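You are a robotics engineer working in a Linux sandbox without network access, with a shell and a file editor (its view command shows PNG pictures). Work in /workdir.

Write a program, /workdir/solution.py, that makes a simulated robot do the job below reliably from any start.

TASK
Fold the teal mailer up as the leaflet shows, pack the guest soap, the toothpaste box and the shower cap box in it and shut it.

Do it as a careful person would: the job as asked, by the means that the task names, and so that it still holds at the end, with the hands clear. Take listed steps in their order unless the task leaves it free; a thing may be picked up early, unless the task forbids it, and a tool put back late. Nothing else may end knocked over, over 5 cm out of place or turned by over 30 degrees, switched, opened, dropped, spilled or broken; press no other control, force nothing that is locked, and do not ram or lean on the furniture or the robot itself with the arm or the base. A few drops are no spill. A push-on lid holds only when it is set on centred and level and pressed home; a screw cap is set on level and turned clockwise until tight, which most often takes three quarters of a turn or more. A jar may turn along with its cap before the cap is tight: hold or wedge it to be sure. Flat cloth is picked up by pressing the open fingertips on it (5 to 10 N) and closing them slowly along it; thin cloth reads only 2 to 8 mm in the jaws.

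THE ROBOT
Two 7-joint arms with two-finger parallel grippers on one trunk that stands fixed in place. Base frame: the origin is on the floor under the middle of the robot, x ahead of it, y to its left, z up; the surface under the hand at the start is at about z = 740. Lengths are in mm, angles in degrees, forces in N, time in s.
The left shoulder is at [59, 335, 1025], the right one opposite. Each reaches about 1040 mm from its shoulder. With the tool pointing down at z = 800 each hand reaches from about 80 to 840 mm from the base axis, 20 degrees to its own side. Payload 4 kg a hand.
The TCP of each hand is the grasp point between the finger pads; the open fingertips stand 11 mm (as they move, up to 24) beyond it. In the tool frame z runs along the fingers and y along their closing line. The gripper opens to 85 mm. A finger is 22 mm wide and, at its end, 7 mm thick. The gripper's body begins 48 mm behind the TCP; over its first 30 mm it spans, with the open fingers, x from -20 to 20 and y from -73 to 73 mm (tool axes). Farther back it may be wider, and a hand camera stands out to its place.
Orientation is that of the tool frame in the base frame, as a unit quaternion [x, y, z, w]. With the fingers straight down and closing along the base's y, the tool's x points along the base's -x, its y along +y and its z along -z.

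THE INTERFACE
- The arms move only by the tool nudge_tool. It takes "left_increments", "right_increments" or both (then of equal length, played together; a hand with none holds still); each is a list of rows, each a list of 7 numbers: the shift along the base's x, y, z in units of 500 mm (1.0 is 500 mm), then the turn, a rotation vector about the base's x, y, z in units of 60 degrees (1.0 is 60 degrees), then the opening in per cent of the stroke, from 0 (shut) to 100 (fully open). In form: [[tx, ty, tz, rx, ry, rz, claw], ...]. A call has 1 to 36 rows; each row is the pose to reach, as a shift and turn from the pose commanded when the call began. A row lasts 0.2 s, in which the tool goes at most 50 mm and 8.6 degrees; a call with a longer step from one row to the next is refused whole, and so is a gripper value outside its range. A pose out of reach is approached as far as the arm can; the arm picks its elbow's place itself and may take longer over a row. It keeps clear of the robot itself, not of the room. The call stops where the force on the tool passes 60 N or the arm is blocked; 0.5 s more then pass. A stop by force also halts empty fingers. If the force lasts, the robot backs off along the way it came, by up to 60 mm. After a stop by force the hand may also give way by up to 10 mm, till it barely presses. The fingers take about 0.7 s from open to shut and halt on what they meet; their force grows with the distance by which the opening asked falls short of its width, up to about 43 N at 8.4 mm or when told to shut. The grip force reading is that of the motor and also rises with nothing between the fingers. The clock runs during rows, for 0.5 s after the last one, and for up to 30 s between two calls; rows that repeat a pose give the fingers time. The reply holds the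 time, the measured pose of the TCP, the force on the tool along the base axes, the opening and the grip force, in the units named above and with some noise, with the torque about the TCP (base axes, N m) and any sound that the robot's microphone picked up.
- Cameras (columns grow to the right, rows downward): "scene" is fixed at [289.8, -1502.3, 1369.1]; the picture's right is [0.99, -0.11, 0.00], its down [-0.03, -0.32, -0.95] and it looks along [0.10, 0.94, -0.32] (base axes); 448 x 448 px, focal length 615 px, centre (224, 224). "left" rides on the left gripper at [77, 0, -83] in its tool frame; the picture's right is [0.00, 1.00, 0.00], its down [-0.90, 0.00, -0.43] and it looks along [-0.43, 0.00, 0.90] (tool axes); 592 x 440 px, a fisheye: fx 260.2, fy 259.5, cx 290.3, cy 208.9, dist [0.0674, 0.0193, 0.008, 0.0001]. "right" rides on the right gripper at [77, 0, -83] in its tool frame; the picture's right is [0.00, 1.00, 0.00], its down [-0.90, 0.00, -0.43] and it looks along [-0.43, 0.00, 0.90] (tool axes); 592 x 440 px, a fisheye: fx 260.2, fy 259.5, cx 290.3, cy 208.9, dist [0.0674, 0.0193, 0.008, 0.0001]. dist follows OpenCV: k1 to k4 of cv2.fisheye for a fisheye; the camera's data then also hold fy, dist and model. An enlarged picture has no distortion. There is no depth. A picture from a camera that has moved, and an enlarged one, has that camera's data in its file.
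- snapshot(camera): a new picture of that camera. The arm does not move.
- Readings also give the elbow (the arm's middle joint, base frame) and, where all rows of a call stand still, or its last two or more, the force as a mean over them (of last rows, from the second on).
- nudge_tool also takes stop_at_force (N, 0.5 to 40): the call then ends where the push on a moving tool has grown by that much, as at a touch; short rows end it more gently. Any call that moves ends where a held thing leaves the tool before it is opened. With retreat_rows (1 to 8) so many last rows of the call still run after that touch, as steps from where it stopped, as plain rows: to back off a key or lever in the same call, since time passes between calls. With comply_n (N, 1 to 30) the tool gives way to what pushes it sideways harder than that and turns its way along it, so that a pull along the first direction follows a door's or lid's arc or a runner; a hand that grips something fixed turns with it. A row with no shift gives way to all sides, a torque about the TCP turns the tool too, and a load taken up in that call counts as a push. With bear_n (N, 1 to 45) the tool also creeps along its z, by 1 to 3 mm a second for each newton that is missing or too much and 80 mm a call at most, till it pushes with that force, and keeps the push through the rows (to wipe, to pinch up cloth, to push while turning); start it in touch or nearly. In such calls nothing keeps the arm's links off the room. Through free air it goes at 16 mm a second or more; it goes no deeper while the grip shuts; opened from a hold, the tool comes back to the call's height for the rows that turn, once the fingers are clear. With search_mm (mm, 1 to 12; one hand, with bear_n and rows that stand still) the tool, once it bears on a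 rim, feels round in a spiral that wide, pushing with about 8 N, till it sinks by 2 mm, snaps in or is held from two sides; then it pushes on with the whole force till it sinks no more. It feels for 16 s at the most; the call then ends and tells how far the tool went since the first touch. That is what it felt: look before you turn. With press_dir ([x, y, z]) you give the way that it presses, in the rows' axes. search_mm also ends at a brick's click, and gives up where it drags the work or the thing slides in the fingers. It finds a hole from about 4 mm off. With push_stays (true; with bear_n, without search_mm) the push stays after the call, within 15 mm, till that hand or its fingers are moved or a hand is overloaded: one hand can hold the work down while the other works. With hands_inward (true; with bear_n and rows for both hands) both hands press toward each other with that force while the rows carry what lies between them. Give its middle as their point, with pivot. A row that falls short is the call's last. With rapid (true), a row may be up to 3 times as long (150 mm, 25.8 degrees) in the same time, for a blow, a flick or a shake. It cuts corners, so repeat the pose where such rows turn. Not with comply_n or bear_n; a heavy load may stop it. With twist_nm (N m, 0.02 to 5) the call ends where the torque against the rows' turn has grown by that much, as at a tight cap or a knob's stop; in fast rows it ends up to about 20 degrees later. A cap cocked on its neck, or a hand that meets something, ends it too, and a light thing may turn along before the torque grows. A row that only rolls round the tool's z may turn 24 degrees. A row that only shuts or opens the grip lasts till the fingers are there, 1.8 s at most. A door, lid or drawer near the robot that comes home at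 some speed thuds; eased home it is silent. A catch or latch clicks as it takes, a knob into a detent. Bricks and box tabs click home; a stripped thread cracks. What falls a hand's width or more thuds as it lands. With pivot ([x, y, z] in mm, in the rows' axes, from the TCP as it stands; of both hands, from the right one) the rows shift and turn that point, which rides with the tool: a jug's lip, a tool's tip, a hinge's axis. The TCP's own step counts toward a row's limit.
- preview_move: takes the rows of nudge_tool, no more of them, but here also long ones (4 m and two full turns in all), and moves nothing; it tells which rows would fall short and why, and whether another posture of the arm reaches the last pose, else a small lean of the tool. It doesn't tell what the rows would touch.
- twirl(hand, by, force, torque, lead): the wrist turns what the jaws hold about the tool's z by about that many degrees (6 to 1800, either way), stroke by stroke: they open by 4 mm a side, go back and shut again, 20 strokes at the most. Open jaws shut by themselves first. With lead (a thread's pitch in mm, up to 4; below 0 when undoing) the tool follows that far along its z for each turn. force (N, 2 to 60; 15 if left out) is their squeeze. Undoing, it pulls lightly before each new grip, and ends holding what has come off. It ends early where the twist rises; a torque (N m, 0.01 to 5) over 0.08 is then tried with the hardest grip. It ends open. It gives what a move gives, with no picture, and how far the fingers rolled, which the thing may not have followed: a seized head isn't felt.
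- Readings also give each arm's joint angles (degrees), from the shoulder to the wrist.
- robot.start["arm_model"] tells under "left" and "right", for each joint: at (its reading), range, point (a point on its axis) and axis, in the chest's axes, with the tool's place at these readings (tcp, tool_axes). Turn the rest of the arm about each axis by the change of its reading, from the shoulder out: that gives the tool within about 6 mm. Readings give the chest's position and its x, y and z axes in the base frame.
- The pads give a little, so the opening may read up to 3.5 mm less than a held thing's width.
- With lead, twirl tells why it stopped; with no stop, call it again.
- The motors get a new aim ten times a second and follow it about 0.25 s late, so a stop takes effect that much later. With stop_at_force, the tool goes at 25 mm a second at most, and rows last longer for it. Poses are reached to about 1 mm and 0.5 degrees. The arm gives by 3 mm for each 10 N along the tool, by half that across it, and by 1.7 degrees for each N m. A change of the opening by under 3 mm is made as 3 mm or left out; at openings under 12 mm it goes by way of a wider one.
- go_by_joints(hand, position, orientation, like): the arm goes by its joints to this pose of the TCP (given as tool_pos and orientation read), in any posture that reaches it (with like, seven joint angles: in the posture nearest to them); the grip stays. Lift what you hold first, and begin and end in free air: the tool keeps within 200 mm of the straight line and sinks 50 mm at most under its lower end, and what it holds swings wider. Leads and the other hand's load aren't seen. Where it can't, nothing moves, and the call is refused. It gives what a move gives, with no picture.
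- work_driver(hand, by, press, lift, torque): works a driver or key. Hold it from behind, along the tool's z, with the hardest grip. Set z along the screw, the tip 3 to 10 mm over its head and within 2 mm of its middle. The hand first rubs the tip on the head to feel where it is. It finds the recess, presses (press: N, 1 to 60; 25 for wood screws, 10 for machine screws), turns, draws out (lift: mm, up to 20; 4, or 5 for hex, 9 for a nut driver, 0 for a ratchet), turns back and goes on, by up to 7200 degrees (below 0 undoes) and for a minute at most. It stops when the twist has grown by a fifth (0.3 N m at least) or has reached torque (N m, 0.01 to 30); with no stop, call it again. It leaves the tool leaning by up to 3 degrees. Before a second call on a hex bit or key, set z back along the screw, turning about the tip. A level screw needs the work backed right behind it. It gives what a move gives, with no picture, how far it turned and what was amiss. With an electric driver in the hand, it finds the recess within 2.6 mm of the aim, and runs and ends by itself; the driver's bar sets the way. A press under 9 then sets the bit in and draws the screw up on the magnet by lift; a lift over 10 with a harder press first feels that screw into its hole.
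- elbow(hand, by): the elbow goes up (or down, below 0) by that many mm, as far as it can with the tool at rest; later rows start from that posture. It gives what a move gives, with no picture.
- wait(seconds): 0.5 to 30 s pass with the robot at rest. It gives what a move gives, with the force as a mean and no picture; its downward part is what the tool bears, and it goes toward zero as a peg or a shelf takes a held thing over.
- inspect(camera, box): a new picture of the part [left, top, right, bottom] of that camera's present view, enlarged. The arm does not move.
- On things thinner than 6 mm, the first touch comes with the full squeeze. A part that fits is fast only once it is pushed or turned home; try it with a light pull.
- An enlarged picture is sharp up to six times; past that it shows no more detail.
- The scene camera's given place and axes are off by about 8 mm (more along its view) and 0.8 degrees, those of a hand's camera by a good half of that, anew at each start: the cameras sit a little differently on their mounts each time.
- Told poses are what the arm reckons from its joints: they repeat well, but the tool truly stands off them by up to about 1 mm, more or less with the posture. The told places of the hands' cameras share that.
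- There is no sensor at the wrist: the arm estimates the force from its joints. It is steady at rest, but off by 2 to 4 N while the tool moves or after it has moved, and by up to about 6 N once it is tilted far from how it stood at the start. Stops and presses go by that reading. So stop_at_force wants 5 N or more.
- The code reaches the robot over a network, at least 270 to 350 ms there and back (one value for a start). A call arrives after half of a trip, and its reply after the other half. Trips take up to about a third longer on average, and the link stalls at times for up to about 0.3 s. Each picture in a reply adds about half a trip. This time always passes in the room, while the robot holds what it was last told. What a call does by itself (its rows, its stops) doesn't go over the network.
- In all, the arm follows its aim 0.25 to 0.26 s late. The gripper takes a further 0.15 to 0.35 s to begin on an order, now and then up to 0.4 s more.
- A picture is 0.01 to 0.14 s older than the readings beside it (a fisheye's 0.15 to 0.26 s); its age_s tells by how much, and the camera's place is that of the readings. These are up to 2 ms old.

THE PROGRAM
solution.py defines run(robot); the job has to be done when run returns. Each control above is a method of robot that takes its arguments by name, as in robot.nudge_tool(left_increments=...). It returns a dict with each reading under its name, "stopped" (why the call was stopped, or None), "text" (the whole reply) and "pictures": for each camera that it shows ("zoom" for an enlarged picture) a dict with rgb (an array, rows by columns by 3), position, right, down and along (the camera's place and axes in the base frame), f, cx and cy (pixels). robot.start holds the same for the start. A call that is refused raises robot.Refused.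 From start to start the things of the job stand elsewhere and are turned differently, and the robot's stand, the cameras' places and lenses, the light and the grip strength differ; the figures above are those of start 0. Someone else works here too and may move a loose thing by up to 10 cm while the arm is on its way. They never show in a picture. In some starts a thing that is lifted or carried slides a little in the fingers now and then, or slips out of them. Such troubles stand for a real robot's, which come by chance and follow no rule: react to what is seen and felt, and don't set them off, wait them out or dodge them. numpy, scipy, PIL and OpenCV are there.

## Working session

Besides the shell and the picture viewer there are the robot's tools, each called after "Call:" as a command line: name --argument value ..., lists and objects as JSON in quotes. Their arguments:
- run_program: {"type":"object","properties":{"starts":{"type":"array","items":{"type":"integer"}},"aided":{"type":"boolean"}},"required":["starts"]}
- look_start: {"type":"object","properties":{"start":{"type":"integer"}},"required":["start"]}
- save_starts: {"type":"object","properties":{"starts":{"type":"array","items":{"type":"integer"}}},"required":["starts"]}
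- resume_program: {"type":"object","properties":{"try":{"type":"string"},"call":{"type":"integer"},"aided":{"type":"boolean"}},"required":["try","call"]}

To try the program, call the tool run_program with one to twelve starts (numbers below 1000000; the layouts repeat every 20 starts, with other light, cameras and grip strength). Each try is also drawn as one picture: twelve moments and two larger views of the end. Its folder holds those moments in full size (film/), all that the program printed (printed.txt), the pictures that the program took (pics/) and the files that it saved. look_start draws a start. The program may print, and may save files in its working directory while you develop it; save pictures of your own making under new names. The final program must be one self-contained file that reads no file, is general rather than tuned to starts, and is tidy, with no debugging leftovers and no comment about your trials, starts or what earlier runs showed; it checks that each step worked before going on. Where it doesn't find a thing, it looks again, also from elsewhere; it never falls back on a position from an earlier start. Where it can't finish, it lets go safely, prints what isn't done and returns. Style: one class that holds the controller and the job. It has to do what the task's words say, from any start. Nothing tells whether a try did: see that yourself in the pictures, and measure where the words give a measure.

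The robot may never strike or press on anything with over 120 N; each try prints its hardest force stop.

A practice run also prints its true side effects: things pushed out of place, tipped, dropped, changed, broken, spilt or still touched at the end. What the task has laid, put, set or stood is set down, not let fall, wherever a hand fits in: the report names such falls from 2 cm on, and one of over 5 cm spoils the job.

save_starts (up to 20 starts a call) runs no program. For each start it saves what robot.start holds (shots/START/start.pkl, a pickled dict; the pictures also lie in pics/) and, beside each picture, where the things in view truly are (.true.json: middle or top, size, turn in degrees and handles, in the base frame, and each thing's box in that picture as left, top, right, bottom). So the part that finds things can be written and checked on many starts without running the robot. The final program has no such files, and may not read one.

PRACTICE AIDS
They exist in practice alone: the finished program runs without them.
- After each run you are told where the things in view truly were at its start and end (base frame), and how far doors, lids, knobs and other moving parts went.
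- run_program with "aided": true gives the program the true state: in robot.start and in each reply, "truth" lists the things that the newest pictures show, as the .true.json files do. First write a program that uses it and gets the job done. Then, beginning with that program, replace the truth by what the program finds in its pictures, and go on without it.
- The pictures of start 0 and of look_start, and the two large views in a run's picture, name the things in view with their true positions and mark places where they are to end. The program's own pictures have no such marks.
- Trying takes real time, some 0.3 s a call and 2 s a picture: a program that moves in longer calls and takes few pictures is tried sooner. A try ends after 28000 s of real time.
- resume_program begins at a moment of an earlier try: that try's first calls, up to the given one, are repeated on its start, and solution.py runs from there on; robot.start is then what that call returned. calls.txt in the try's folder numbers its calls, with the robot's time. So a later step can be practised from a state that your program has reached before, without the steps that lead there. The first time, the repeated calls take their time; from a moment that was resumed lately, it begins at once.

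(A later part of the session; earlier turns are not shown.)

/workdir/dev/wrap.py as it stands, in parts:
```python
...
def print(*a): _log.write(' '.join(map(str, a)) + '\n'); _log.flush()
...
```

```bash
cd /workdir && for f in s3 s4 s6 s7 s8; do echo "=== $f"; cat dev/$f.py; done; cat dev/geo.py
```

```text
=== s3
def fing(p, lean, gap, side):
    "centre tip so that the outer (+1) or inner (-1) pad tip is at p"
    return A(*p) - side*gap/2*A(cosd(lean), 0, -sind(lean))
def side(b, h):
    b.both({h: b.pose(h, fing((245, -25, 30), 52, 60, 1), hd=180, lean=(52, 0), gap=60), -h: b.pose(-h, by=(0, 0, 28))})
    b.to(h, fing((245, -25, 7), 52, 60, 1)); b.send('lifted')
    b.to(h, fing((216, -25, 7), 52, 60, 1), v=100); b.send('under'); b.view('v_under')
    b.to(-h, by=(0, 0, -29), v=100); b.send('lowered')
    for a in range(10, 91, 10):
        ln = np.interp(a, [10, 90], [52, 15])
        b.to(h, fing(on({'out': a}, 'inR', 214, np.interp(a, [10, 90], [-25, -25]), -np.interp(a, [0, 45], [8, 2])), ln, 60, 1), lean=(ln, 0))
        if a in (30, 60, 80, 90): b.send('up%d' % a)
    b.dwell(1)
    for a in (80, 70, 60, 50, 40, 35):
        ln = np.interp(a, [40, 90], [45, 15])
        b.to(h, fing(on({'out': a}, 'inR', 214, -25, -2), ln, 60, 1), lean=(ln, 0))
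    b.send('rel')
    b.to(h, fing(on({'out': 35}, 'inR', 255, -25, -2), 45, 60, 1)); b.to(h, on({'out': 28}, 'inR', 255, 0), gap=0, lean=(45, -8)); b.dwell(.4)
    b.to(h, on({'out': 28}, 'inR', 212, 0)); b.send('re')
    for a in (45, 60, 75): b.to(h, on({'out': a}, 'inR', 212, 0, -10), lean=(np.interp(a, [45, 90], [40, 30]), -8))
    b.send('75')
    for p, ln, g in [((110, 0, 114), 30, 10), ((92, 0, 114), 28, 56), ((77, 0, 110), 28, 56), ((57, 0, 93), 25, 56), ((51, 0, 69), 25, 56)]:
        b.to(h, fing(p, ln, g, -1), lean=(ln, -8), gap=g, v=100); b.send('roll')
    b.view('v_roll')
    for z, ln, g in [(38, 12, 48), (32, 4, 36), (28, 0, 24), (28, 0, 14), (28, 0, 6)]:
        b.to(h, fing((100.5, 0, z), ln, max(g, 10), 1), lean=(ln, -8), gap=g, v=50); b.dwell(.4); b.send('down')
        if g == 24: b.view('v_down')
    b.view('v_pinch')
    b.grip(h, 30); b.dwell(.4); b.send('open')
def run(robot):
    b = Ctl(robot); b.frame(); b.say()
    b.sent[L] = b.aim[L] = b.aim[L] - [0, 0, 1, 0, 0, 0, 0]
    side(b, R); b.view('v_z')
=== s4
def fing(p, lean, gap, side):
    return A(*p) - side*gap/2*A(cosd(lean), 0, -sind(lean))
def tilt(a, out):
    "heading and lean of a hand that grips the flap with the back wall at angle a"
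    Q = rot(a-90, 0, 0) @ ori(-90, out, 0); up = -Q[:, 2]; r = np.hypot(*up[:2]); lean = up[:2]/r*np.degrees(np.arctan2(r, up[2]))
    x = rot(-lean[1], lean[0], 0).T @ Q[:, 0]
    return dict(hd=(np.degrees(np.arctan2(x[1], x[0]))+180) % 360-270, lean=lean)
def run(robot):
    b = Ctl(robot); b.frame(); b.say(); h = R
    b.to(h, fing(on({'out': 35}, 'inR', 255, -25, -2), 45, 60, 1)); b.to(h, on({'out': 28}, 'inR', 255, 0), gap=0, lean=(45, -8))
    b.grip(L, 60); b.dwell(.4); b.send('let go')
    b.to(L, by=(20, 0, 60)); b.to(L, (60, 0, 260)); b.to(L, on({'back': 66}, 'flap', 50, 305), **tilt(66, 25)); b.to(L, on({'back': 66}, 'flap', 50, 256)); b.grip(L, 0); b.dwell(.6); b.send('flap')
    for a in (74, 82, 90): b.to(L, on({'back': a}, 'flap', 50, 255), **tilt(a+(a-66)/6, 25))
    b.send('upright')
    b.to(h, on({'out': 28}, 'inR', 212, 0))
    for a in (45, 60, 75): b.to(h, on({'out': a}, 'inR', 212, 0, -10), lean=(np.interp(a, [45, 90], [40, 30]), -10))
    b.send('75')
    for p, ln, g in [((110, 0, 114), 30, 10), ((92, 0, 114), 28, 56), ((77, 0, 110), 28, 56), ((57, 0, 93), 25, 56), ((51, 0, 69), 25, 56)]:
        b.to(h, fing(p, ln, g, -1), lean=(ln, -10), gap=g, v=100)
    b.send('roll')
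    for z, ln, g in [(38, 12, 48), (32, 4, 36), (28, 0, 28), (28, 0, 22), (28, 0, 17), (28, 0, 13), (28, 0, 6)]:
        b.to(h, fing((100.5, 0, z), ln, max(g, 10), 1), lean=(ln, -10), gap=g, v=50); b.dwell(.4); b.send('down')
    b.view('v_pinch')
    b.to(h, fing((100.5, 0, 28), 0, 30, 1), gap=30); b.dwell(.4); b.send('open'); b.view('v_z')
=== s6
def fing(p, lean, gap, side):
    return A(*p) - side*gap/2*A(cosd(lean), 0, -sind(lean))
def ears(b, h):
    b.to(h, (190, 95, 60), hd=180, lean=(48, 8), gap=0); b.to(h, z=22); b.to(h, (133, 92, 22)); b.send('behind')
    for p, lean in [((130, 74, 24), (48, 8)), ((131, 54, 26), (48, 0)), ((120, 34, 28), (45, -10)), ((102, 25, 30), (35, -16)), ((86, 24, 30), (22, -18)), ((73, 30, 30), (12, -18)), ((65, 40, 30), (5, -18))]:
        b.to(h, p, lean=lean, v=100); b.send('be')
    b.dwell(3); b.send()
    b.to(h, (80, 20, 32), v=100); b.to(h, (110, -5, 40), v=100); b.to(h, (130, -20, 90), lean=(5, 0)); b.send('be rel')
    b.to(h, (130, -85, 90)); b.to(h, (127, -78, 32))
    for p in [(131, -53), (127, -36), (114, -23), (95, -17), (78, -22), (68, -32)]:
        b.to(h, (*p, 32), v=100)
    b.send('fe')
    b.dwell(3); b.send()
    b.to(h, (76, -20, 40), v=100); b.to(h, (85, -15, 90), v=100); b.send('fe rel')
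def side(b, h):
    b.both({h: b.pose(h, fing((245, -25, 40), 52, 60, 1), hd=180, lean=(52, 0), gap=60)})
    b.both({h: b.pose(h, fing((245, -25, 7), 52, 60, 1)), -h: b.pose(-h, by=(0, 0, 28))}); b.send('lifted')
    b.to(h, fing((216, -25, 7), 52, 60, 1), v=100); b.send('under'); b.view('v_1under')
    b.to(-h, by=(0, 0, -29), v=100); b.send('lowered')
    for a in range(10, 91, 10):
        ln = np.interp(a, [10, 90], [52, 15])
        b.to(h, fing(on({'out': a}, 'inR', 214, -25, -np.interp(a, [0, 45], [8, 2])), ln, 60, 1), lean=(ln, 0))
    b.dwell(1); b.send('up')
    for a in (80, 70, 60, 50, 40, 35):
        ln = np.interp(a, [40, 90], [45, 15])
        b.to(h, fing(on({'out': a}, 'inR', 214, -25, -2), ln, 60, 1), lean=(ln, 0))
    b.send('rel')
    b.to(h, fing(on({'out': 35}, 'inR', 255, -25, -2), 45, 60, 1)); b.to(h, on({'out': 28}, 'inR', 255, 0), gap=0, lean=(45, -10)); b.dwell(.4)
    b.to(h, on({'out': 28}, 'inR', 212, 0))
    for a in (45, 60, 75): b.to(h, on({'out': a}, 'inR', 212, 0, -10), lean=(np.interp(a, [45, 90], [40, 30]), -10))
    b.send('75')
    for p, ln, g in [((110, 0, 114), 30, 10), ((92, 0, 114), 28, 56), ((77, 0, 110), 28, 56), ((57, 0, 93), 25, 56), ((51, 0, 69), 25, 56)]:
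        b.to(h, fing(p, ln, g, -1), lean=(ln, -10), gap=g, v=100)
    b.send('roll')
    for z, ln, g in [(38, 12, 48), (32, 4, 36), (28, 0, 28), (28, 0, 22), (28, 0, 17), (28, 0, 13), (28, 0, 6)]:
        b.to(h, fing((100.5, 0, z), ln, max(g, 10), 1), lean=(ln, -10), gap=g, v=50); b.dwell(.4); b.send('down')
    b.to(h, fing((100.5, 0, 28), 0, 30, 1), gap=30); b.dwell(.4); b.send('open')
    b.to(h, z=85); b.to(h, (95, -10, 85), gap=0); b.dwell(.4); b.to(h, z=72)
    for z in (64, 60, 56): b.to(h, z=z, v=30); b.send('press')
    b.to(h, z=85); b.send('up')
def run(robot):
    b = Ctl(robot); b.frame(); b.say()
    b.both({L: b.pose(L, (180, -20, 200), hd=90, lean=(30, 0), gap=0), R: b.pose(R, (95, -10, 100), hd=180, lean=(0, -10), gap=40)})
    b.to(R, z=44); b.grip(R, 0); b.dwell(.6); b.to(R, by=(0, 0, -1)); b.send('hold'); b.frame()
    ears(b, L); b.frame()
    side(b, L)
    b.grip(R, 40); b.dwell(.4); b.to(R, z=100); b.send('end'); b.view('v_2end')
=== s7
def pad(p, hd, lean, gap, way):
    "pose that puts the tip of the pad on the side `way` at p"
    y = ori(hd, *lean)[:, 1]
    return dict(p=A(*p) - np.sign(y @ A(*way))*gap/2*y, hd=hd, lean=lean, gap=gap)
FRONT, BACK, IN, OUT = (0, -1, 0), (0, 1, 0), (-1, 0, 0), (1, 0, 0)
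def turn(b):
    b.both({R: A(330, 430, 260, 0, 20, 0, 0), L: b.pose(L, (40, -55, 120), hd=90, lean=(0, 0), gap=50)})
    b.to(L, z=36); b.grip(L, 0); b.dwell(.6); b.to(L, by=(0, 0, 4)); q = b.M(L, b.aim[L])
    F = b.F.copy(); goal = A(0, 480, 180)
    for i in range(1, 31): b.F = F+(goal-F)*i/30; b.to(L, q[:3], hd=90)
    b.to(L, by=(0, 0, -4)); b.dwell(.4); b.grip(L, 50); b.dwell(.4); b.to(L, z=130); b.send('turned'); b.frame(); b.flip = -1
def flap(b):
    b.to(L, (170, 0, 200), hd=-90, lean=(40, 0), gap=50); b.to(L, (165, 54.5, 192), lean=(58, 0)); b.to(L, (68, 54.5, 131)); b.grip(L, 0); b.dwell(.6); b.send('lid')
    b.to(R, (60, 75, 260), hd=180, lean=(15, 5), gap=0); b.to(R, (10, 75, 250)); b.to(R, (10, 72, 216))
    for p, ln in [((10, 48, 216), 4), ((10, 28, 207), 2), ((10, 14, 190), -4), ((10, 10, 174), -12), ((10, 12, 157), -19), ((10, 16, 148), -25), ((10, 21, 142), -27)]:
        b.to(R, p, lean=(15, ln), v=100)
    b.dwell(3); b.send('flap')
    b.to(R, (10, 0, 175), v=100); b.to(R, (10, -25, 215), lean=(15, -10)); b.send('rel')
def wing(b, h):
    b.to(h, (190, 0, 200), hd=-90, lean=(50, 0), gap=40); b.to(h, (190, 98, 150), lean=(58, 0))
    for p, g in [((128, 78, 112), 40), ((128, 55, 112), 40), ((124, 34, 112), 60), ((108, 18, 112), 70), ((93, 14, 112), 70), ((76, 16, 112), 70), ((60, 26, 112), 50), ((52, 39, 112), 18), ((52, 45, 112), 11)]:
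        b.to(h, **pad(p, -90, (58, 0), g, FRONT), v=100); b.send('wing')
    b.dwell(3); b.view('v_2wing%d' % h)
    for p, g in [((60, 26, 112), 50), ((76, 5, 112), 70), ((80, -12, 112), 80), ((160, -12, 160), 80)]:
        b.to(h, **pad(p, -90, (58, 0), g, FRONT), v=100)
    b.send('rel')
def run(robot):
    b = Ctl(robot); b.frame(); b.say()
    turn(b); flap(b); wing(b, R)
    b.to(R, (140, -60, 150), lean=(30, 0)); b.to(R, (70, -58, 100), lean=(15, 0), gap=50); b.to(R, (55, -54.5, 36)); b.grip(R, 0); b.dwell(.6); b.to(R, by=(0, 0, -2)); b.send('front')
    b.grip(L, 50); b.dwell(.4); b.to(L, (165, 54.5, 192)); b.frame()
    wing(b, L); b.view('v_3')
=== s8
def pad(p, hd, lean, gap, way):
    y = ori(hd, *lean)[:, 1]
    return dict(p=A(*p) - np.sign(y @ A(*way))*gap/2*y, hd=hd, lean=lean, gap=gap)
FRONT, BACK, IN, OUT = (0, -1, 0), (0, 1, 0), (-1, 0, 0), (1, 0, 0)
def straddle(l, f, more=0, up=0, sl=38, sf=42):
    a = dict(back=90, lid=l, flap=f); r = on(a, 'lid', 0, 223.4-sl, -1.4); p = on(a, 'flap', 0, 223.4+sf, -1.4); d = r-p
    return dict(p=(r+p)/2+[0, 0, up], hd=-90, lean=(0, -np.degrees(np.arctan2(d[2], d[1]))), gap=np.linalg.norm(d)+more)
def run(robot):
    b = Ctl(robot); b.frame(); b.flip = -1; b.say()
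    b.to(L, (220, -15, 150), lean=(30, 0))
    b.grip(R, 20); b.dwell(.4); b.to(R, (55, -60, 80), lean=(15, -15)); b.to(R, (55, -90, 230)); b.send('free'); b.frame()
    b.to(R, **straddle(0, 113, 10, 65)); b.to(R, **straddle(0, 113, 10, 30)); b.to(R, **straddle(0, 113, 10), v=50); b.send('on')
    b.to(R, **straddle(0, 113, -4)); b.dwell(.8); b.send('clamp'); print(b.s['right_grip_force'])
    for l in range(8, 65, 8):
        b.to(R, **straddle(l, 113, -4), v=60)
        if l % 16 == 0: b.send('%d' % l)
    b.view('v_1', 130)
    def push(l, ln, s=185.4, g=58): b.to(R, **pad(on(dict(back=90, lid=l), 'lid', 0, s, -1.4), -90, (0, ln), g, BACK), v=60)
    push(65, -34); b.dwell(.6); b.send('opened')
    if b.T['teal mailer lid']['now'] < 55: return
    for l, ln in [(68, -15), (75, -5), (85, 0), (90, 0), (93, 0), (96, 0)]: push(l, ln); b.send('l%d' % l)
    b.to(R, by=(0, 0, 60), v=60); b.dwell(2); b.send('off'); b.view('v_3', 130)
    if b.T['teal mailer lid']['now'] < 65: return
    b.to(R, (0, -35, 130), hd=-179, gap=60); b.to(R, z=75, v=60); b.to(R, (0, -42, 72))
    for z in (64, 60, 56): b.to(R, z=z, v=30); b.send('home')
    b.to(R, z=120, v=60); b.send('off'); b.dwell(7); b.send('later'); b.view('v_4', 130)
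import numpy as np, cv2
from scipy.spatial.transform import Rotation as Rot
from scipy.spatial import cKDTree, ConvexHull
A=lambda *v: np.array(v,float)
def sind(a): return np.sin(np.radians(a))
def cosd(a): return np.cos(np.radians(a))
def rot(*v): return Rot.from_rotvec(np.ravel(v),degrees=True).as_matrix()
def sym(p): return p+[(-u,v) for u,v in p[::-1]]
PAN={'base':(None,(0,0),sym([(98.3,-54.5),(98.3,54.5)])),
 'front':('base',(0,-54.5),sym([(95,-54.5),(95,-117)])),
 'back':('base',(0,54.5),sym([(95,54.5),(95,117.6)])),
 'lid':('back',(0,117.6),sym([(87,117.6),(87,223.4)])),
 'flap':('lid',(0,223.4),sym([(83,223.4),(83,261),(77,277),(61,283)]))}
for s,n in((1,'R'),(-1,'L')):
    for k,par,h,p in[('fe','front',95,[(95,-57),(145,-57),(145,-99),(120,-113),(95,-115.5)]),('be','back',95,[(95,57),(145,57),(145,99),(120,113),(95,115.5)]),
      ('out','base',98.3,[(98.3,-56),(161.3,-56),(161.3,56),(98.3,56)]),('top','out'+n,161.3,[(161.3,-53),(168,-53),(168,53),(161.3,53)]),
      ('in','top'+n,168,[(168,-52),(229.5,-49),(229.5,49),(168,52)]),
      ('wing','lid',87,[(87,120.5),(100,123),(112,129),(125,140),(135,153),(142,165),(142,199),(87,218.5)])]:
        PAN[k+n]=(par,(s*h,0),[(s*u,v) for u,v in p])
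def frames(ang):
    F={}
    for n,(par,h,p) in PAN.items():
        if par is None: F[n]=(np.eye(3),A(0,0,1.4)); continue
        h=A(*h,0); d=h/np.linalg.norm(h); r=rot(np.cross(d,[0,0,1])*ang.get(n,ang.get(n[:-1],0)))
        R,t=F[par]; F[n]=(R@r,t+R@(h-r@h))
    return F
def on(ang,n,u,v,z=0):
    R,t=frames(ang)[n]; return R@A(u,v,z)+t
def ext(w): return np.sqrt(57.5**2-(w/2-5.7)**2)-33
def ori(cam,lu,lv): return rot(-lv,lu,0)@rot(0,0,cam+90)@np.diag([1.,-1,-1])
def parts(w):
    """convex parts in tool axes, origin at tip centre, h up = -z"""
    g=w/2; e=ext(w)-24.2; out=[]
    def prism(yh,x): return np.array([(s*x,y,-h) for y,h in yh for s in(1,-1)])
    k=w/85; ey=55+7*np.sin(k*np.pi/2); eh=88+10*k
    for s in(1,-1):
        pad=np.array([(a*x,y,-h) for x,h in[(6.5,0),(9.7,1.3),(11,4.5),(11,37.5)] for a in(1,-1) for y in(g,g+5.6)])
        fol=prism([(g+5,6.5),(g+11,6.5),(g+13,12),(g+30,47),(g+30,55),(g+2,50)],7.5)
        cou=prism([(g+22,45),(g+31,48),(ey+7,eh-3),(ey+3,eh+7),(ey-7,eh)],7.5)
        spr=np.r_[prism([(g+1,40),(g+14,40)],14),prism([(g*.7+3,62),(g*.7+17,62),(7,108+e),(20,108+e)],19.5)]
        for n,p in(('pad',pad),('fol',fol),('cou',cou),('spr',spr)): out.append((n+'+-'[s<0],p*[1,s,1]))
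    def box(x0,x1,y,h0,h1): return np.array([(x,b*y,-(h+e)) for x in(x0,x1) for b in(1,-1) for h in(h0,h1)])
    def cyl(r,h0,h1): return np.array([(r*cosd(a),r*sind(a),-(h+e)) for a in range(0,360,30) for h in(h0,h1)])
    out+=[('palm',prism([(-20,75+e),(20,75+e),(42,112+e),(-42,112+e)],15)),('body',cyl(37.5,125,170)),('wrist',cyl(45,170,340)),
      ('rear',box(-56,-31,18,108,147)),('cam',box(63,99,16,110,143)),('kin',box(37,82,45,160,200))]
    return out
_c={}
def cloud(w):
    w=round(w)
    if w not in _c:
        P=[];N=[]
        for n,p in parts(w):
            st=1.5 if n[:3] in('pad','fol') else 4 if n!='wrist' else 8
            q=[]
            for a,b,c in p[ConvexHull(p).simplices]:
                m=int(max(np.linalg.norm(b-a),np.linalg.norm(c-a),np.linalg.norm(c-b))/st)+1
                i,j=np.mgrid[:m+1,:m+1]; k=i+j<=m
                q.append(a+np.outer(i[k]/m,b-a)+np.outer(j[k]/m,c-a))
            q=np.concatenate(q); q=q[np.unique((q/st*1.3).round(),axis=0,return_index=True)[1]]
            P.append(q); N+=[n]*len(q)
        _c[w]=np.concatenate(P),np.array(N)
    return _c[w]
def place(q):
    P,N=cloud(q[6]); return P@ori(*q[3:6]).T+np.array(q[:3]),N
def pdist(P,poly):
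    poly=np.array(poly,float); a=poly; b=np.roll(poly,-1,0); e=b-a
    d=P[:,None,:2]-a; t=np.clip((d*e).sum(-1)/(e*e).sum(-1),0,1)
    r=np.linalg.norm(d-t[...,None]*e,axis=-1).min(1)
    cr=e[:,0]*d[...,1]-e[:,1]*d[...,0]; r[(cr>=0).all(1)|(cr<=0).all(1)]=0
    z=abs(P[:,2])-1.4
    return np.where(r>0,np.hypot(r,np.maximum(z,0)),z)
def check(q,ang,other=None,lim=8):
    P,N=place(q); out=[]
    for n,(R,t) in frames(ang).items():
        L=(P-t)@R; d=pdist(L,PAN[n][2]); i=d.argmin()
        if d[i]<lim: out.append('%s:%s %.1f@(%.0f,%.0f)%s'%(n,N[i],d[i],L[i,0],L[i,1],'x%d'%(d<0).sum() if d[i]<0 else ''))
    i=P[:,2].argmin()
    if P[i,2]<lim: out.append('table:%s %.1f'%(N[i],P[i,2]))
    if other is not None:
        Q,M=place(other); d,j=cKDTree(Q).query(P); i=d.argmin()
        if d[i]<60: out.append('other:%s-%s %.0f'%(N[i],M[j[i]],d[i]))
    return '  '.join(out)
def draw(qs,ang,az=-60,el=25,s=1.0,size=(440,400),c=(0,0,90)):
    r=A(-sind(az),cosd(az),0); f=A(cosd(az)*cosd(el),sind(az)*cosd(el),sind(el)); up=np.cross(f,r)
    img=np.full((size[1],size[0],3),235,np.uint8); Z=np.full(size[::-1],-1e9)
    yy,xx=np.mgrid[:size[1],:size[0]]
    def face(P,col,edge):
        P=P-c; p=np.c_[size[0]/2+s*P@r,size[1]/2-s*P@up]; z=P@f
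        n=np.cross(P[1]-P[0],P[2]-P[0]); n/=np.linalg.norm(n)+1e-9
        m=np.zeros(size[::-1],np.uint8); cv2.fillPoly(m,[p.round().astype(np.int32)],1)
        if edge: cv2.polylines(m,[p.round().astype(np.int32)],True,2)
        k=np.linalg.lstsq(np.c_[p,np.ones(len(p))],z,rcond=None)[0]
        y,x=np.nonzero(m); d=np.clip(k[0]*x+k[1]*y+k[2],z.min(),z.max()); v=d>Z[y,x]; y,x=y[v],x[v]
        Z[y,x]=d[v]; img[y,x]=np.where(m[y,x,None]==2,0,np.array(col)*(.55+.45*abs(n@A(.3,-.5,.81))))
    for n,(R,t) in frames(ang).items(): face(np.c_[PAN[n][2],np.zeros(len(PAN[n][2]))]@R.T+t,(190,200,40),1)
    for q in qs:
        for n,p in parts(q[6]):
            P=p@ori(*q[3:6]).T+np.array(q[:3])
            for t in ConvexHull(p).simplices: face(P[t],(60,60,230) if n[:3]=='pad' else (150,150,150),0)
    return img
def sheet(imgs,n=3,name='/workdir/pics/a.png'):
    imgs=list(imgs); imgs+=[imgs[0]*0]*(-len(imgs)%n)
    cv2.imwrite(name,np.vstack([np.hstack(imgs[i:i+n]) for i in range(0,len(imgs),n)]))
def touch(ang,n,u,v,hd,lean,gap=0,sign=-1):
    """offset along the panel's outer normal at which the gripper first touches it"""
    R,t=frames(ang)[n]; P,N=place((*on(ang,n,u,v,0),hd,*lean,gap)); Lc=(P-t)@R
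    m=pdist(Lc*[1,1,0],PAN[n][2])<0; i=np.where(m)[0][(-sign*Lc[m,2]).argmax()]
    off=-sign*Lc[i,2]+1.4
    return off,(*on(ang,n,u,v,sign*off),hd,*lean,gap)
def f0(v): return '('+','.join('%.0f'%x for x in v)+')'
```

View /workdir/start0/pics/000_scene.png

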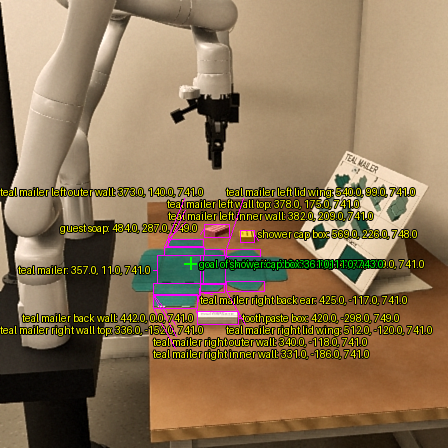

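```bash
cd /workdir && ls runs pics | head -80; ls runs/001*/ runs/001*/pics | head -30; sed -n 120,200p dev/ctl.py; cat /tmp/t.py
```

```text
pics:
a.png
b.png
m_left0.png
m_left1.png
m_right0.png
m_right1.png
m_scene0.png
m_scene1.png

runs:
002_start4
003_start16
004_start16
005_start16
006_start16
007_start16
008_start16
009_start16
010_start16
011_start16
012_start16
013_start16
014_start16
015_start16
016_start16
017_start16
018_start16
019_start16
020_start16
021_start16
022_start16
023_start16
024_start16
025_start16
026_start16
027_start16
028_start16
029_start16
030_start16
                self.shorts = getattr(self, 'shorts', 0) + 1
                if self.shorts > 3: raise RuntimeError('short')
            if why:
                if 'left the tool' not in why: print('  stopped:', why[:110])
                if 'row ' in why: k = int(why.split('row ')[1].split()[0].strip(':'))-1
                else: k = int(np.argmin([sum(np.linalg.norm((r[h]-self.measured(h, r[h][6]))[:3]) for h in hands) for r in rows]))
                self.sent = dict(rows[k])
                for h in hands: self.sent[h] = self.measured(h, rows[k][h][6])
                rest = self.rows[k+(why == 'short'):]; self.rows = []; self.aim = dict(self.sent)
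                if rest and ('left the tool' in why or why == 'short'):
                    self.both(rest[0], 100); self.rows += rest[1:]; self.aim = dict(rest[-1])
                else: ok = False
            else: self.rows = rest
        if tag is not None: self.say(tag)
        return ok
    def force(self, h): return rot(0, 0, -self.F[2]) @ B.T @ self.s[NAME[h]+'_wrist_force'] * [h*self.flip, 1, 1]
    def keep(self, name, pic):
        Image.fromarray(np.asarray(pic['rgb']).astype(np.uint8)).save(name + '.png')
        pickle.dump(dict(pic, truth=self.truth(), state={k: v for k, v in self.s.items() if k != 'pictures'}), open(name + '.pkl', 'wb'))
    def snap(self, cam, name=None):
        self.send(); s = self.r.snapshot(camera=cam); self.truth(s)
        if name: self.keep(name, s['pictures'][cam])
        return s['pictures'][cam]
    def zoom(self, cam, box, name=None):
        self.send(); s = self.r.inspect(camera=cam, box=[int(b) for b in box]); self.truth(s)
        if name: self.keep(name, s['pictures']['zoom'])
        return s['pictures']['zoom']
    def view(self, name, r=200, at=(0, 0, 70)):
        pic = self.scene = getattr(self, 'scene', None) or self.r.start['pictures'].get('scene') or self.snap('scene')
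        d = B @ self.W(R, [*at, 0, 0, 0, 0])[:3] + Z0 - pic['position']; z = d @ pic['along']
        x, y, k = pic['cx']+pic['f']*(d@pic['right'])/z, pic['cy']+pic['f']*(d@pic['down'])/z, pic['f']*r/z
        self.zoom('scene', np.clip([x-k, y-k, x+k, y+k], 0, 448), name)
    def truth(self, s=None):
        if s is None:
            for t in self.T.values(): t['old'] = True
        for t in (s or self.s).get('truth') or []: self.T[t['name']] = dict(t)
        return self.T
    def frame(self):
        self.send(); m = self.truth()['teal mailer']
        self.F = A(-m['centre'][1], m['centre'][0], (m['yaw']+90+180) % 360-180)
    def say(self, tag=''):
        T = self.truth(); out = '%s t=%.0f' % (tag, self.s['time'])
        for h in (L, R):
            out += ' %s%s F%s w%.0f' % (NAME[h][0].upper(), fmt(self.M(h, self.measured(h))[:3]), fmt(self.force(h)), self.s[NAME[h]+'_width'])
            q = np.array(self.s[NAME[h]+'_joint angles'])
            if self.s[NAME[h]+'_elbow'][2] < 1150 or (abs(q) > A(160, 120, 160, 140, 160, 112, 160)).any() or q[5] < 12 or abs(self.s[NAME[h]+'_elbow'][1]) > 520: out += ' e%.0f q%s' % (self.s[NAME[h]+'_elbow'][2], fmt(q))
        if 'teal mailer' in T:
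            m = T['teal mailer']
            out += ' M%s%s t%s |' % ('?' if m.get('old') else '', fmt([-m['centre'][1], m['centre'][0], m['centre'][2]-741, m['yaw']+90]), m['tilt'])
            for n in sorted(T):
                if 'now' in T[n] and abs(T[n]['now']) > .5 and not T[n].get('old'):
                    out += ' %s=%.0f' % (''.join(w[0] for w in n.split()[2:]), T[n]['now'])
        print(out)
import sys,pickle,json,time; sys.path.insert(0,'/workdir/dev')
from main import *
np.set_printoptions(precision=1,suppress=True)
class Rb: pass
for n in range(20):
    r=Rb(); r.start=S=pickle.load(open(f'/workdir/shots/{n}/start.pkl','rb')); j=MailerJob(r); t=time.time()
    V=[j.sort_colours(h,S['pictures'][HANDS[h]]) for h in HANDS]
    T={t['name']:t for c in('scene','left','right') for t in json.load(open(f'/workdir/shots/{n}/pics/000_{c}.true.json'))['things']}
    tr=lambda k: vec(-T[k]['centre'][1],T[k]['centre'][0],wrap(T[k]['yaw']+90))
    j.find_blank(V); k=j.refine(V,calibrate=True)
    j.items={m:f for m in SIZES if (f:=j.find_item(V,m))}; j.map_table(V)
    print(n,tr('teal mailer'),j.place-tr('teal mailer'),'%.3f'%j.misfit(V),[int(np.hypot(*(j.items[m][0]-tr(m))[:2])) if m in j.items else None for m in SIZES],'edge %.1f %.0f'%(np.degrees(j.edge[1]),j.edge[0]),j.far,j.middle,'%.1fs'%(time.time()-t))ls: cannot access 'runs/001*/': No such file or directory
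ls: cannot access 'runs/001*/pics': No such file or directory
```

```bash
cd /workdir && for r in 018 021; do echo "== $r"; cut -c1-200 runs/${r}*/log.txt | head -45; done; nproc; cat shots/0/pics/*scene*.true.json | python3 -c "
import json,sys
d=json.load(sys.stdin)
for t in (d if isinstance(d,list) else d.get('things',d)):
    if 'mailer ' not in t['name'] or 'lid' == t['name'][-3:]: print(t)"
```

```text
== 018
 t=0 L(202,504,268) F(-0,0,0) w85 R(193,508,226) F(0,0,0) w85 M(80,564,0,5) t0 |
ready t=6 L(50,500,200) F(0,-1,1) w85 R(301,450,250) F(-1,0,-0) w0 M(80,564,0,5) t0 |
drag t=12 L(0,0,30) F(-0,-1,0) w85 R(250,9,249) F(-1,0,-1) w0 M(62,461,1,0) t0 |
drag t=15 L(0,0,30) F(-0,-2,-0) w85 R(250,9,249) F(-2,1,-0) w0 M(53,443,1,-1) t0 |
seesaw t=19 L(-0,-104,-3) F(-1,-2,5) w85 R(112,254,12) F(0,0,-0) w0 e1061 q(-20,86,-40,38,-12,80,102) M(53,441,17,-1) t12 | fw=-3
under t=21 L(-0,-104,-3) F(-1,-2,5) w85 R(62,254,11) F(-0,-1,-0) w0 e1065 q(-16,85,-41,40,-13,75,100) M(53,441,16,-1) t11 | fw=-3
rest t=22 L(1,-104,25) F(-1,-1,-1) w85 R(62,254,11) F(-0,-1,-0) w0 e1065 q(-16,85,-41,40,-13,75,100) M(53,443,9,0) t6 | fw=-1
hold t=26 L(55,1,8) F(3,-5,26) w0 R(63,253,12) F(-0,-1,-1) w0 e1065 q(-16,85,-41,40,-13,75,100) M(53,443,0,0) t0 | bw=7 fw=1 l=5
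a75 t=29 L(55,1,8) F(3,-5,26) w0 R(62,117,191) F(-1,2,-1) w0 M(53,443,0,0) t0 | bw=69 fw=1 l=10 tf=2
a25 t=32 L(55,1,8) F(4,-6,26) w0 R(62,245,68) F(0,0,0) w0 e1112 q(-18,79,-42,46,-14,74,97) M(53,443,0,0) t0 | bw=29 fw=1 l=1 tf=1
hold2 t=36 L(190,1,8) F(3,-5,36) w73 R(63,244,69) F(0,0,0) w0 e1112 q(-18,79,-42,46,-14,74,97) M(52,442,1,0) t0 | bw=29 l=1 tf=1
a125 t=39 L(189,6,8) F(4,-5,35) w73 R(63,-53,171) F(-0,1,-0) w0 M(52,442,1,0) t0 | lfe=1 l=8 tf=1
a130 t=40 L(189,6,8) F(4,-5,35) w73 R(63,-67,159) F(-0,-0,0) w0 M(52,442,1,0) t0 | lfe=1 l=8 tf=1
a134 t=42 L(189,6,8) F(4,-5,35) w73 R(62,-78,150) F(0,-0,-0) w0 M(52,442,1,0) t0 | lfe=1 l=7 tf=1
a138 t=43 L(189,6,8) F(4,-5,36) w73 R(63,-88,141) F(1,-0,-1) w0 M(52,442,1,0) t0 | fw=1 lfe=1 l=7 tf=1
a142 t=44 L(189,6,8) F(4,-5,35) w73 R(62,-97,130) F(-0,1,-1) w0 M(52,442,1,0) t0 | fw=1 lbe=-1 lfe=1 l=10 tf=1
rel t=51 L(189,6,8) F(4,-5,35) w73 R(63,166,168) F(1,-1,-1) w0 M(52,442,1,0) t0 | bw=76 lbe=-1 lfe=1 l=1 rbe=-1 tf=1
== 021
 t=51 L(189,6,8) F(4,-5,35) w73 R(63,165,168) F(1,-1,-1) w0 M(52,442,1,0) t0 | bw=76 fw=1 lbe=-1 lfe=1 l=1 rbe=-1 tf=1
dragged t=56 L(191,6,41) F(-1,-1,-1) w70 R(182,82,201) F(1,-1,-1) w0 M(10,471,0,-1) t0 | bw=72 lbe=-1 lfe=1 rbe=-1 tf=1
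tilt t=65 L(31,-145,10) F(0,-2,-0) w0 R(30,165,162) F(-0,-0,-1) w0 M(10,473,14,-1) t14 | bw=66 fw=1 lfe=1 rbe=-1 tf=1
under t=66 L(31,-110,11) F(1,-2,-1) w0 R(30,166,162) F(0,-0,-1) w0 M(10,473,14,-1) t14 | bw=66 fw=1 lfe=1 rbe=-1 tf=1
rest t=68 L(31,-110,11) F(1,-2,-1) w0 R(30,53,197) F(0,0,-1) w0 M(10,472,10,-1) t10 | bw=66 fw=1 lfe=1 rbe=-1 tf=1
hold t=73 L(31,-110,10) F(2,-4,-0) w0 R(54,17,2) F(4,-4,28) w86 M(9,474,0,-2) t0 | bw=66 fw=23 lfe=1 rbe=-1
a60 t=75 L(35,-88,37) F(-0,-5,-6) w0 R(54,16,2) F(3,-2,27) w86 M(8,477,0,-3) t0 | bw=66 fw=58 lfe=1 rbe=-1
a156 t=78 L(35,-15,32) F(1,-12,14) w0 R(54,16,2) F(2,-1,26) w86 M(8,477,0,-3) t0 | bw=66 fw=142 lbe=-1 lfe=-13 rbe=-1 rfe=-13
held t=82 L(35,-14,30) F(0,-10,11) w0 R(54,16,2) F(2,-2,26) w86 M(8,477,0,-3) t0 | bw=66 fw=146 lbe=-1 lfe=-25 rbe=-1 rfe=-25
rel t=84 L(36,-80,44) F(1,-1,-1) w0 R(54,16,2) F(2,-2,26) w86 M(8,477,0,-3) t0 | bw=66 fw=83 lfe=-9 rbe=-1 rfe=-9
gripped t=93 L(55,-54,34) F(-0,-2,-0) w3 R(191,21,89) F(-0,-1,-0) w0 e1133 q(-52,76,-75,99,28,52,160) M(7,477,1,-2) t0 | bw=66 fw=90 lbe=-1 lfe=-9 rbe=-1
pressed t=94 L(55,-54,33) F(1,-3,4) w3 R(191,21,90) F(-0,-1,-0) w0 e1133 q(-52,76,-75,99,28,52,160) M(8,477,1,-2) t0 | bw=66 fw=90 lbe=-1 lfe=-9 rbe=-1
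behind t=96 L(56,-54,33) F(0,-3,6) w3 R(133,91,18) F(-0,-0,-0) w0 e1060 q(-40,86,-73,85,35,52,158) M(8,477,1,-2) t0 | bw=66 fw=90 lbe=-1 lfe=-9 rbe=-1
be t=98 L(56,-54,33) F(-0,-2,4) w3 R(130,74,20) F(1,1,-1) w0 e1066 q(-40,85,-73,89,35,49,156) M(8,477,1,-2) t0 | bw=68 fw=90 lbe=-1 lfe=-9 rbe=5
be t=100 L(55,-55,33) F(1,-3,3) w3 R(131,55,24) F(-1,2,-1) w0 e1091 q(-45,82,-71,102,41,36,153) M(9,475,2,-3) t1 | fw=92 lbe=-1 lfe=-9 rbe=18 rfe=-9
be t=101 L(55,-55,33) F(-0,-3,3) w3 R(120,36,26) F(1,2,-1) w0 M(8,476,1,-3) t0 | fw=91 lbe=-1 lfe=-9 rbe=56 rfe=-9
be t=102 L(56,-54,33) F(-0,-3,5) w3 R(102,28,28) F(1,0,-1) w0 M(7,477,1,-2) t0 | bw=82 fw=90 lfe=-9 rbe=88 rfe=-9
be t=103 L(57,-54,33) F(-0,-2,4) w3 R(86,29,28) F(1,1,-2) w0 M(6,478,1,-2) t0 | bw=76 fw=90 lfe=-9 rbe=117 rfe=-9
be t=105 L(56,-54,33) F(-0,-1,2) w3 R(74,35,27) F(2,1,-0) w0 M(7,478,1,-2) t0 | bw=69 fw=90 lfe=-9 rbe=140 rfe=-9
be t=106 L(56,-54,33) F(-0,-2,3) w3 R(66,46,25) F(0,0,0) w0 M(7,478,1,-2) t0 | bw=62 fw=90 lfe=-9 rbe=160 rfe=-9
be rel t=112 L(56,-54,33) F(-1,-2,2) w3 R(130,-20,90) F(-1,0,-1) w0 M(8,477,0,-2) t0 | fw=90 lbe=-1 lfe=-9 rbe=93 rfe=-9
fe t=114 L(56,-53,33) F(-2,-2,2) w3 R(130,-54,31) F(0,-2,1) w0 M(7,479,1,-1) t0 | bw=62 fw=90 lbe=-1 lfe=-9 rbe=93 rfe=18
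fe t=115 L(56,-53,33) F(-1,-1,2) w3 R(127,-36,32) F(-0,-1,1) w0 M(6,479,1,-1) t0 | bw=62 fw=90 lbe=-1 lfe=-9 rbe=93 rfe=46
fe t=116 L(57,-54,33) F(-0,-2,2) w3 R(114,-23,32) F(1,0,-0) w0 M(6,479,1,-2) t0 | bw=62 fw=90 lbe=-1 lfe=-9 rbe=93 rfe=78
fe t=117 L(56,-54,33) F(0,-3,4) w3 R(95,-17,32) F(2,0,-0) w0 M(7,477,1,-2) t0 | bw=62 fw=90 lfe=-9 rbe=93 rfe=112
fe t=118 L(56,-54,33) F(0,-3,3) w3 R(78,-23,32) F(2,1,-0) w0 M(7,477,0,-2) t0 | bw=62 fw=90 lbe=-1 lfe=-9 rbe=93 rfe=140
fe t=119 L(56,-55,33) F(0,-3,3) w3 R(68,-33,32) F(1,1,-1) w0 M(7,476,0,-2) t0 | bw=62 fw=90 lbe=-1 lfe=-9 rbe=93 rfe=164
fe rel t=125 L(55,-55,33) F(-1,-3,3) w3 R(85,-17,90) F(0,0,-1) w0 M(8,477,1,-2) t0 | bw=62 fw=90 lbe=-1 lfe=-9 rbe=93 rfe=94
end t=126 L(55,-54,33) F(-1,-2,2) w3 R(200,-25,120) F(1,-0,-1) w0 M(8,477,1,-2) t0 | bw=62 fw=90 lbe=-1 lfe=-9 rfe=94
2
{'name': 'teal mailer', 'centre': [357.0, 11.0, 741.0], 'size': [196.0, 109.0, 3.0], 'yaw': -97.0, 'tilt': 0, 'foot_top_z': [740.0, 743.0], 'box': [157, 255, 203, 283]}
{'name': 'guest soap', 'centre': [484.0, 287.0, 749.0], 'size': [68.0, 44.0, 18.0], 'yaw': 43.0, 'tilt': 0, 'foot_top_z': [740.0, 758.0], 'box': [204, 224, 229, 237]}
{'name': 'toothpaste box', 'centre': [420.0, -298.0, 749.0], 'size': [88.0, 26.0, 18.0], 'yaw': -6.0, 'tilt': 0, 'foot_top_z': [740.0, 758.0], 'box': [197, 311, 238, 324]}
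{'name': 'shower cap box', 'centre': [569.0, 226.0, 748.0], 'size': [56.0, 42.0, 17.0], 'yaw': 84.0, 'tilt': 0, 'foot_top_z': [740.0, 757.0], 'box': [240, 230, 254, 242]}
```

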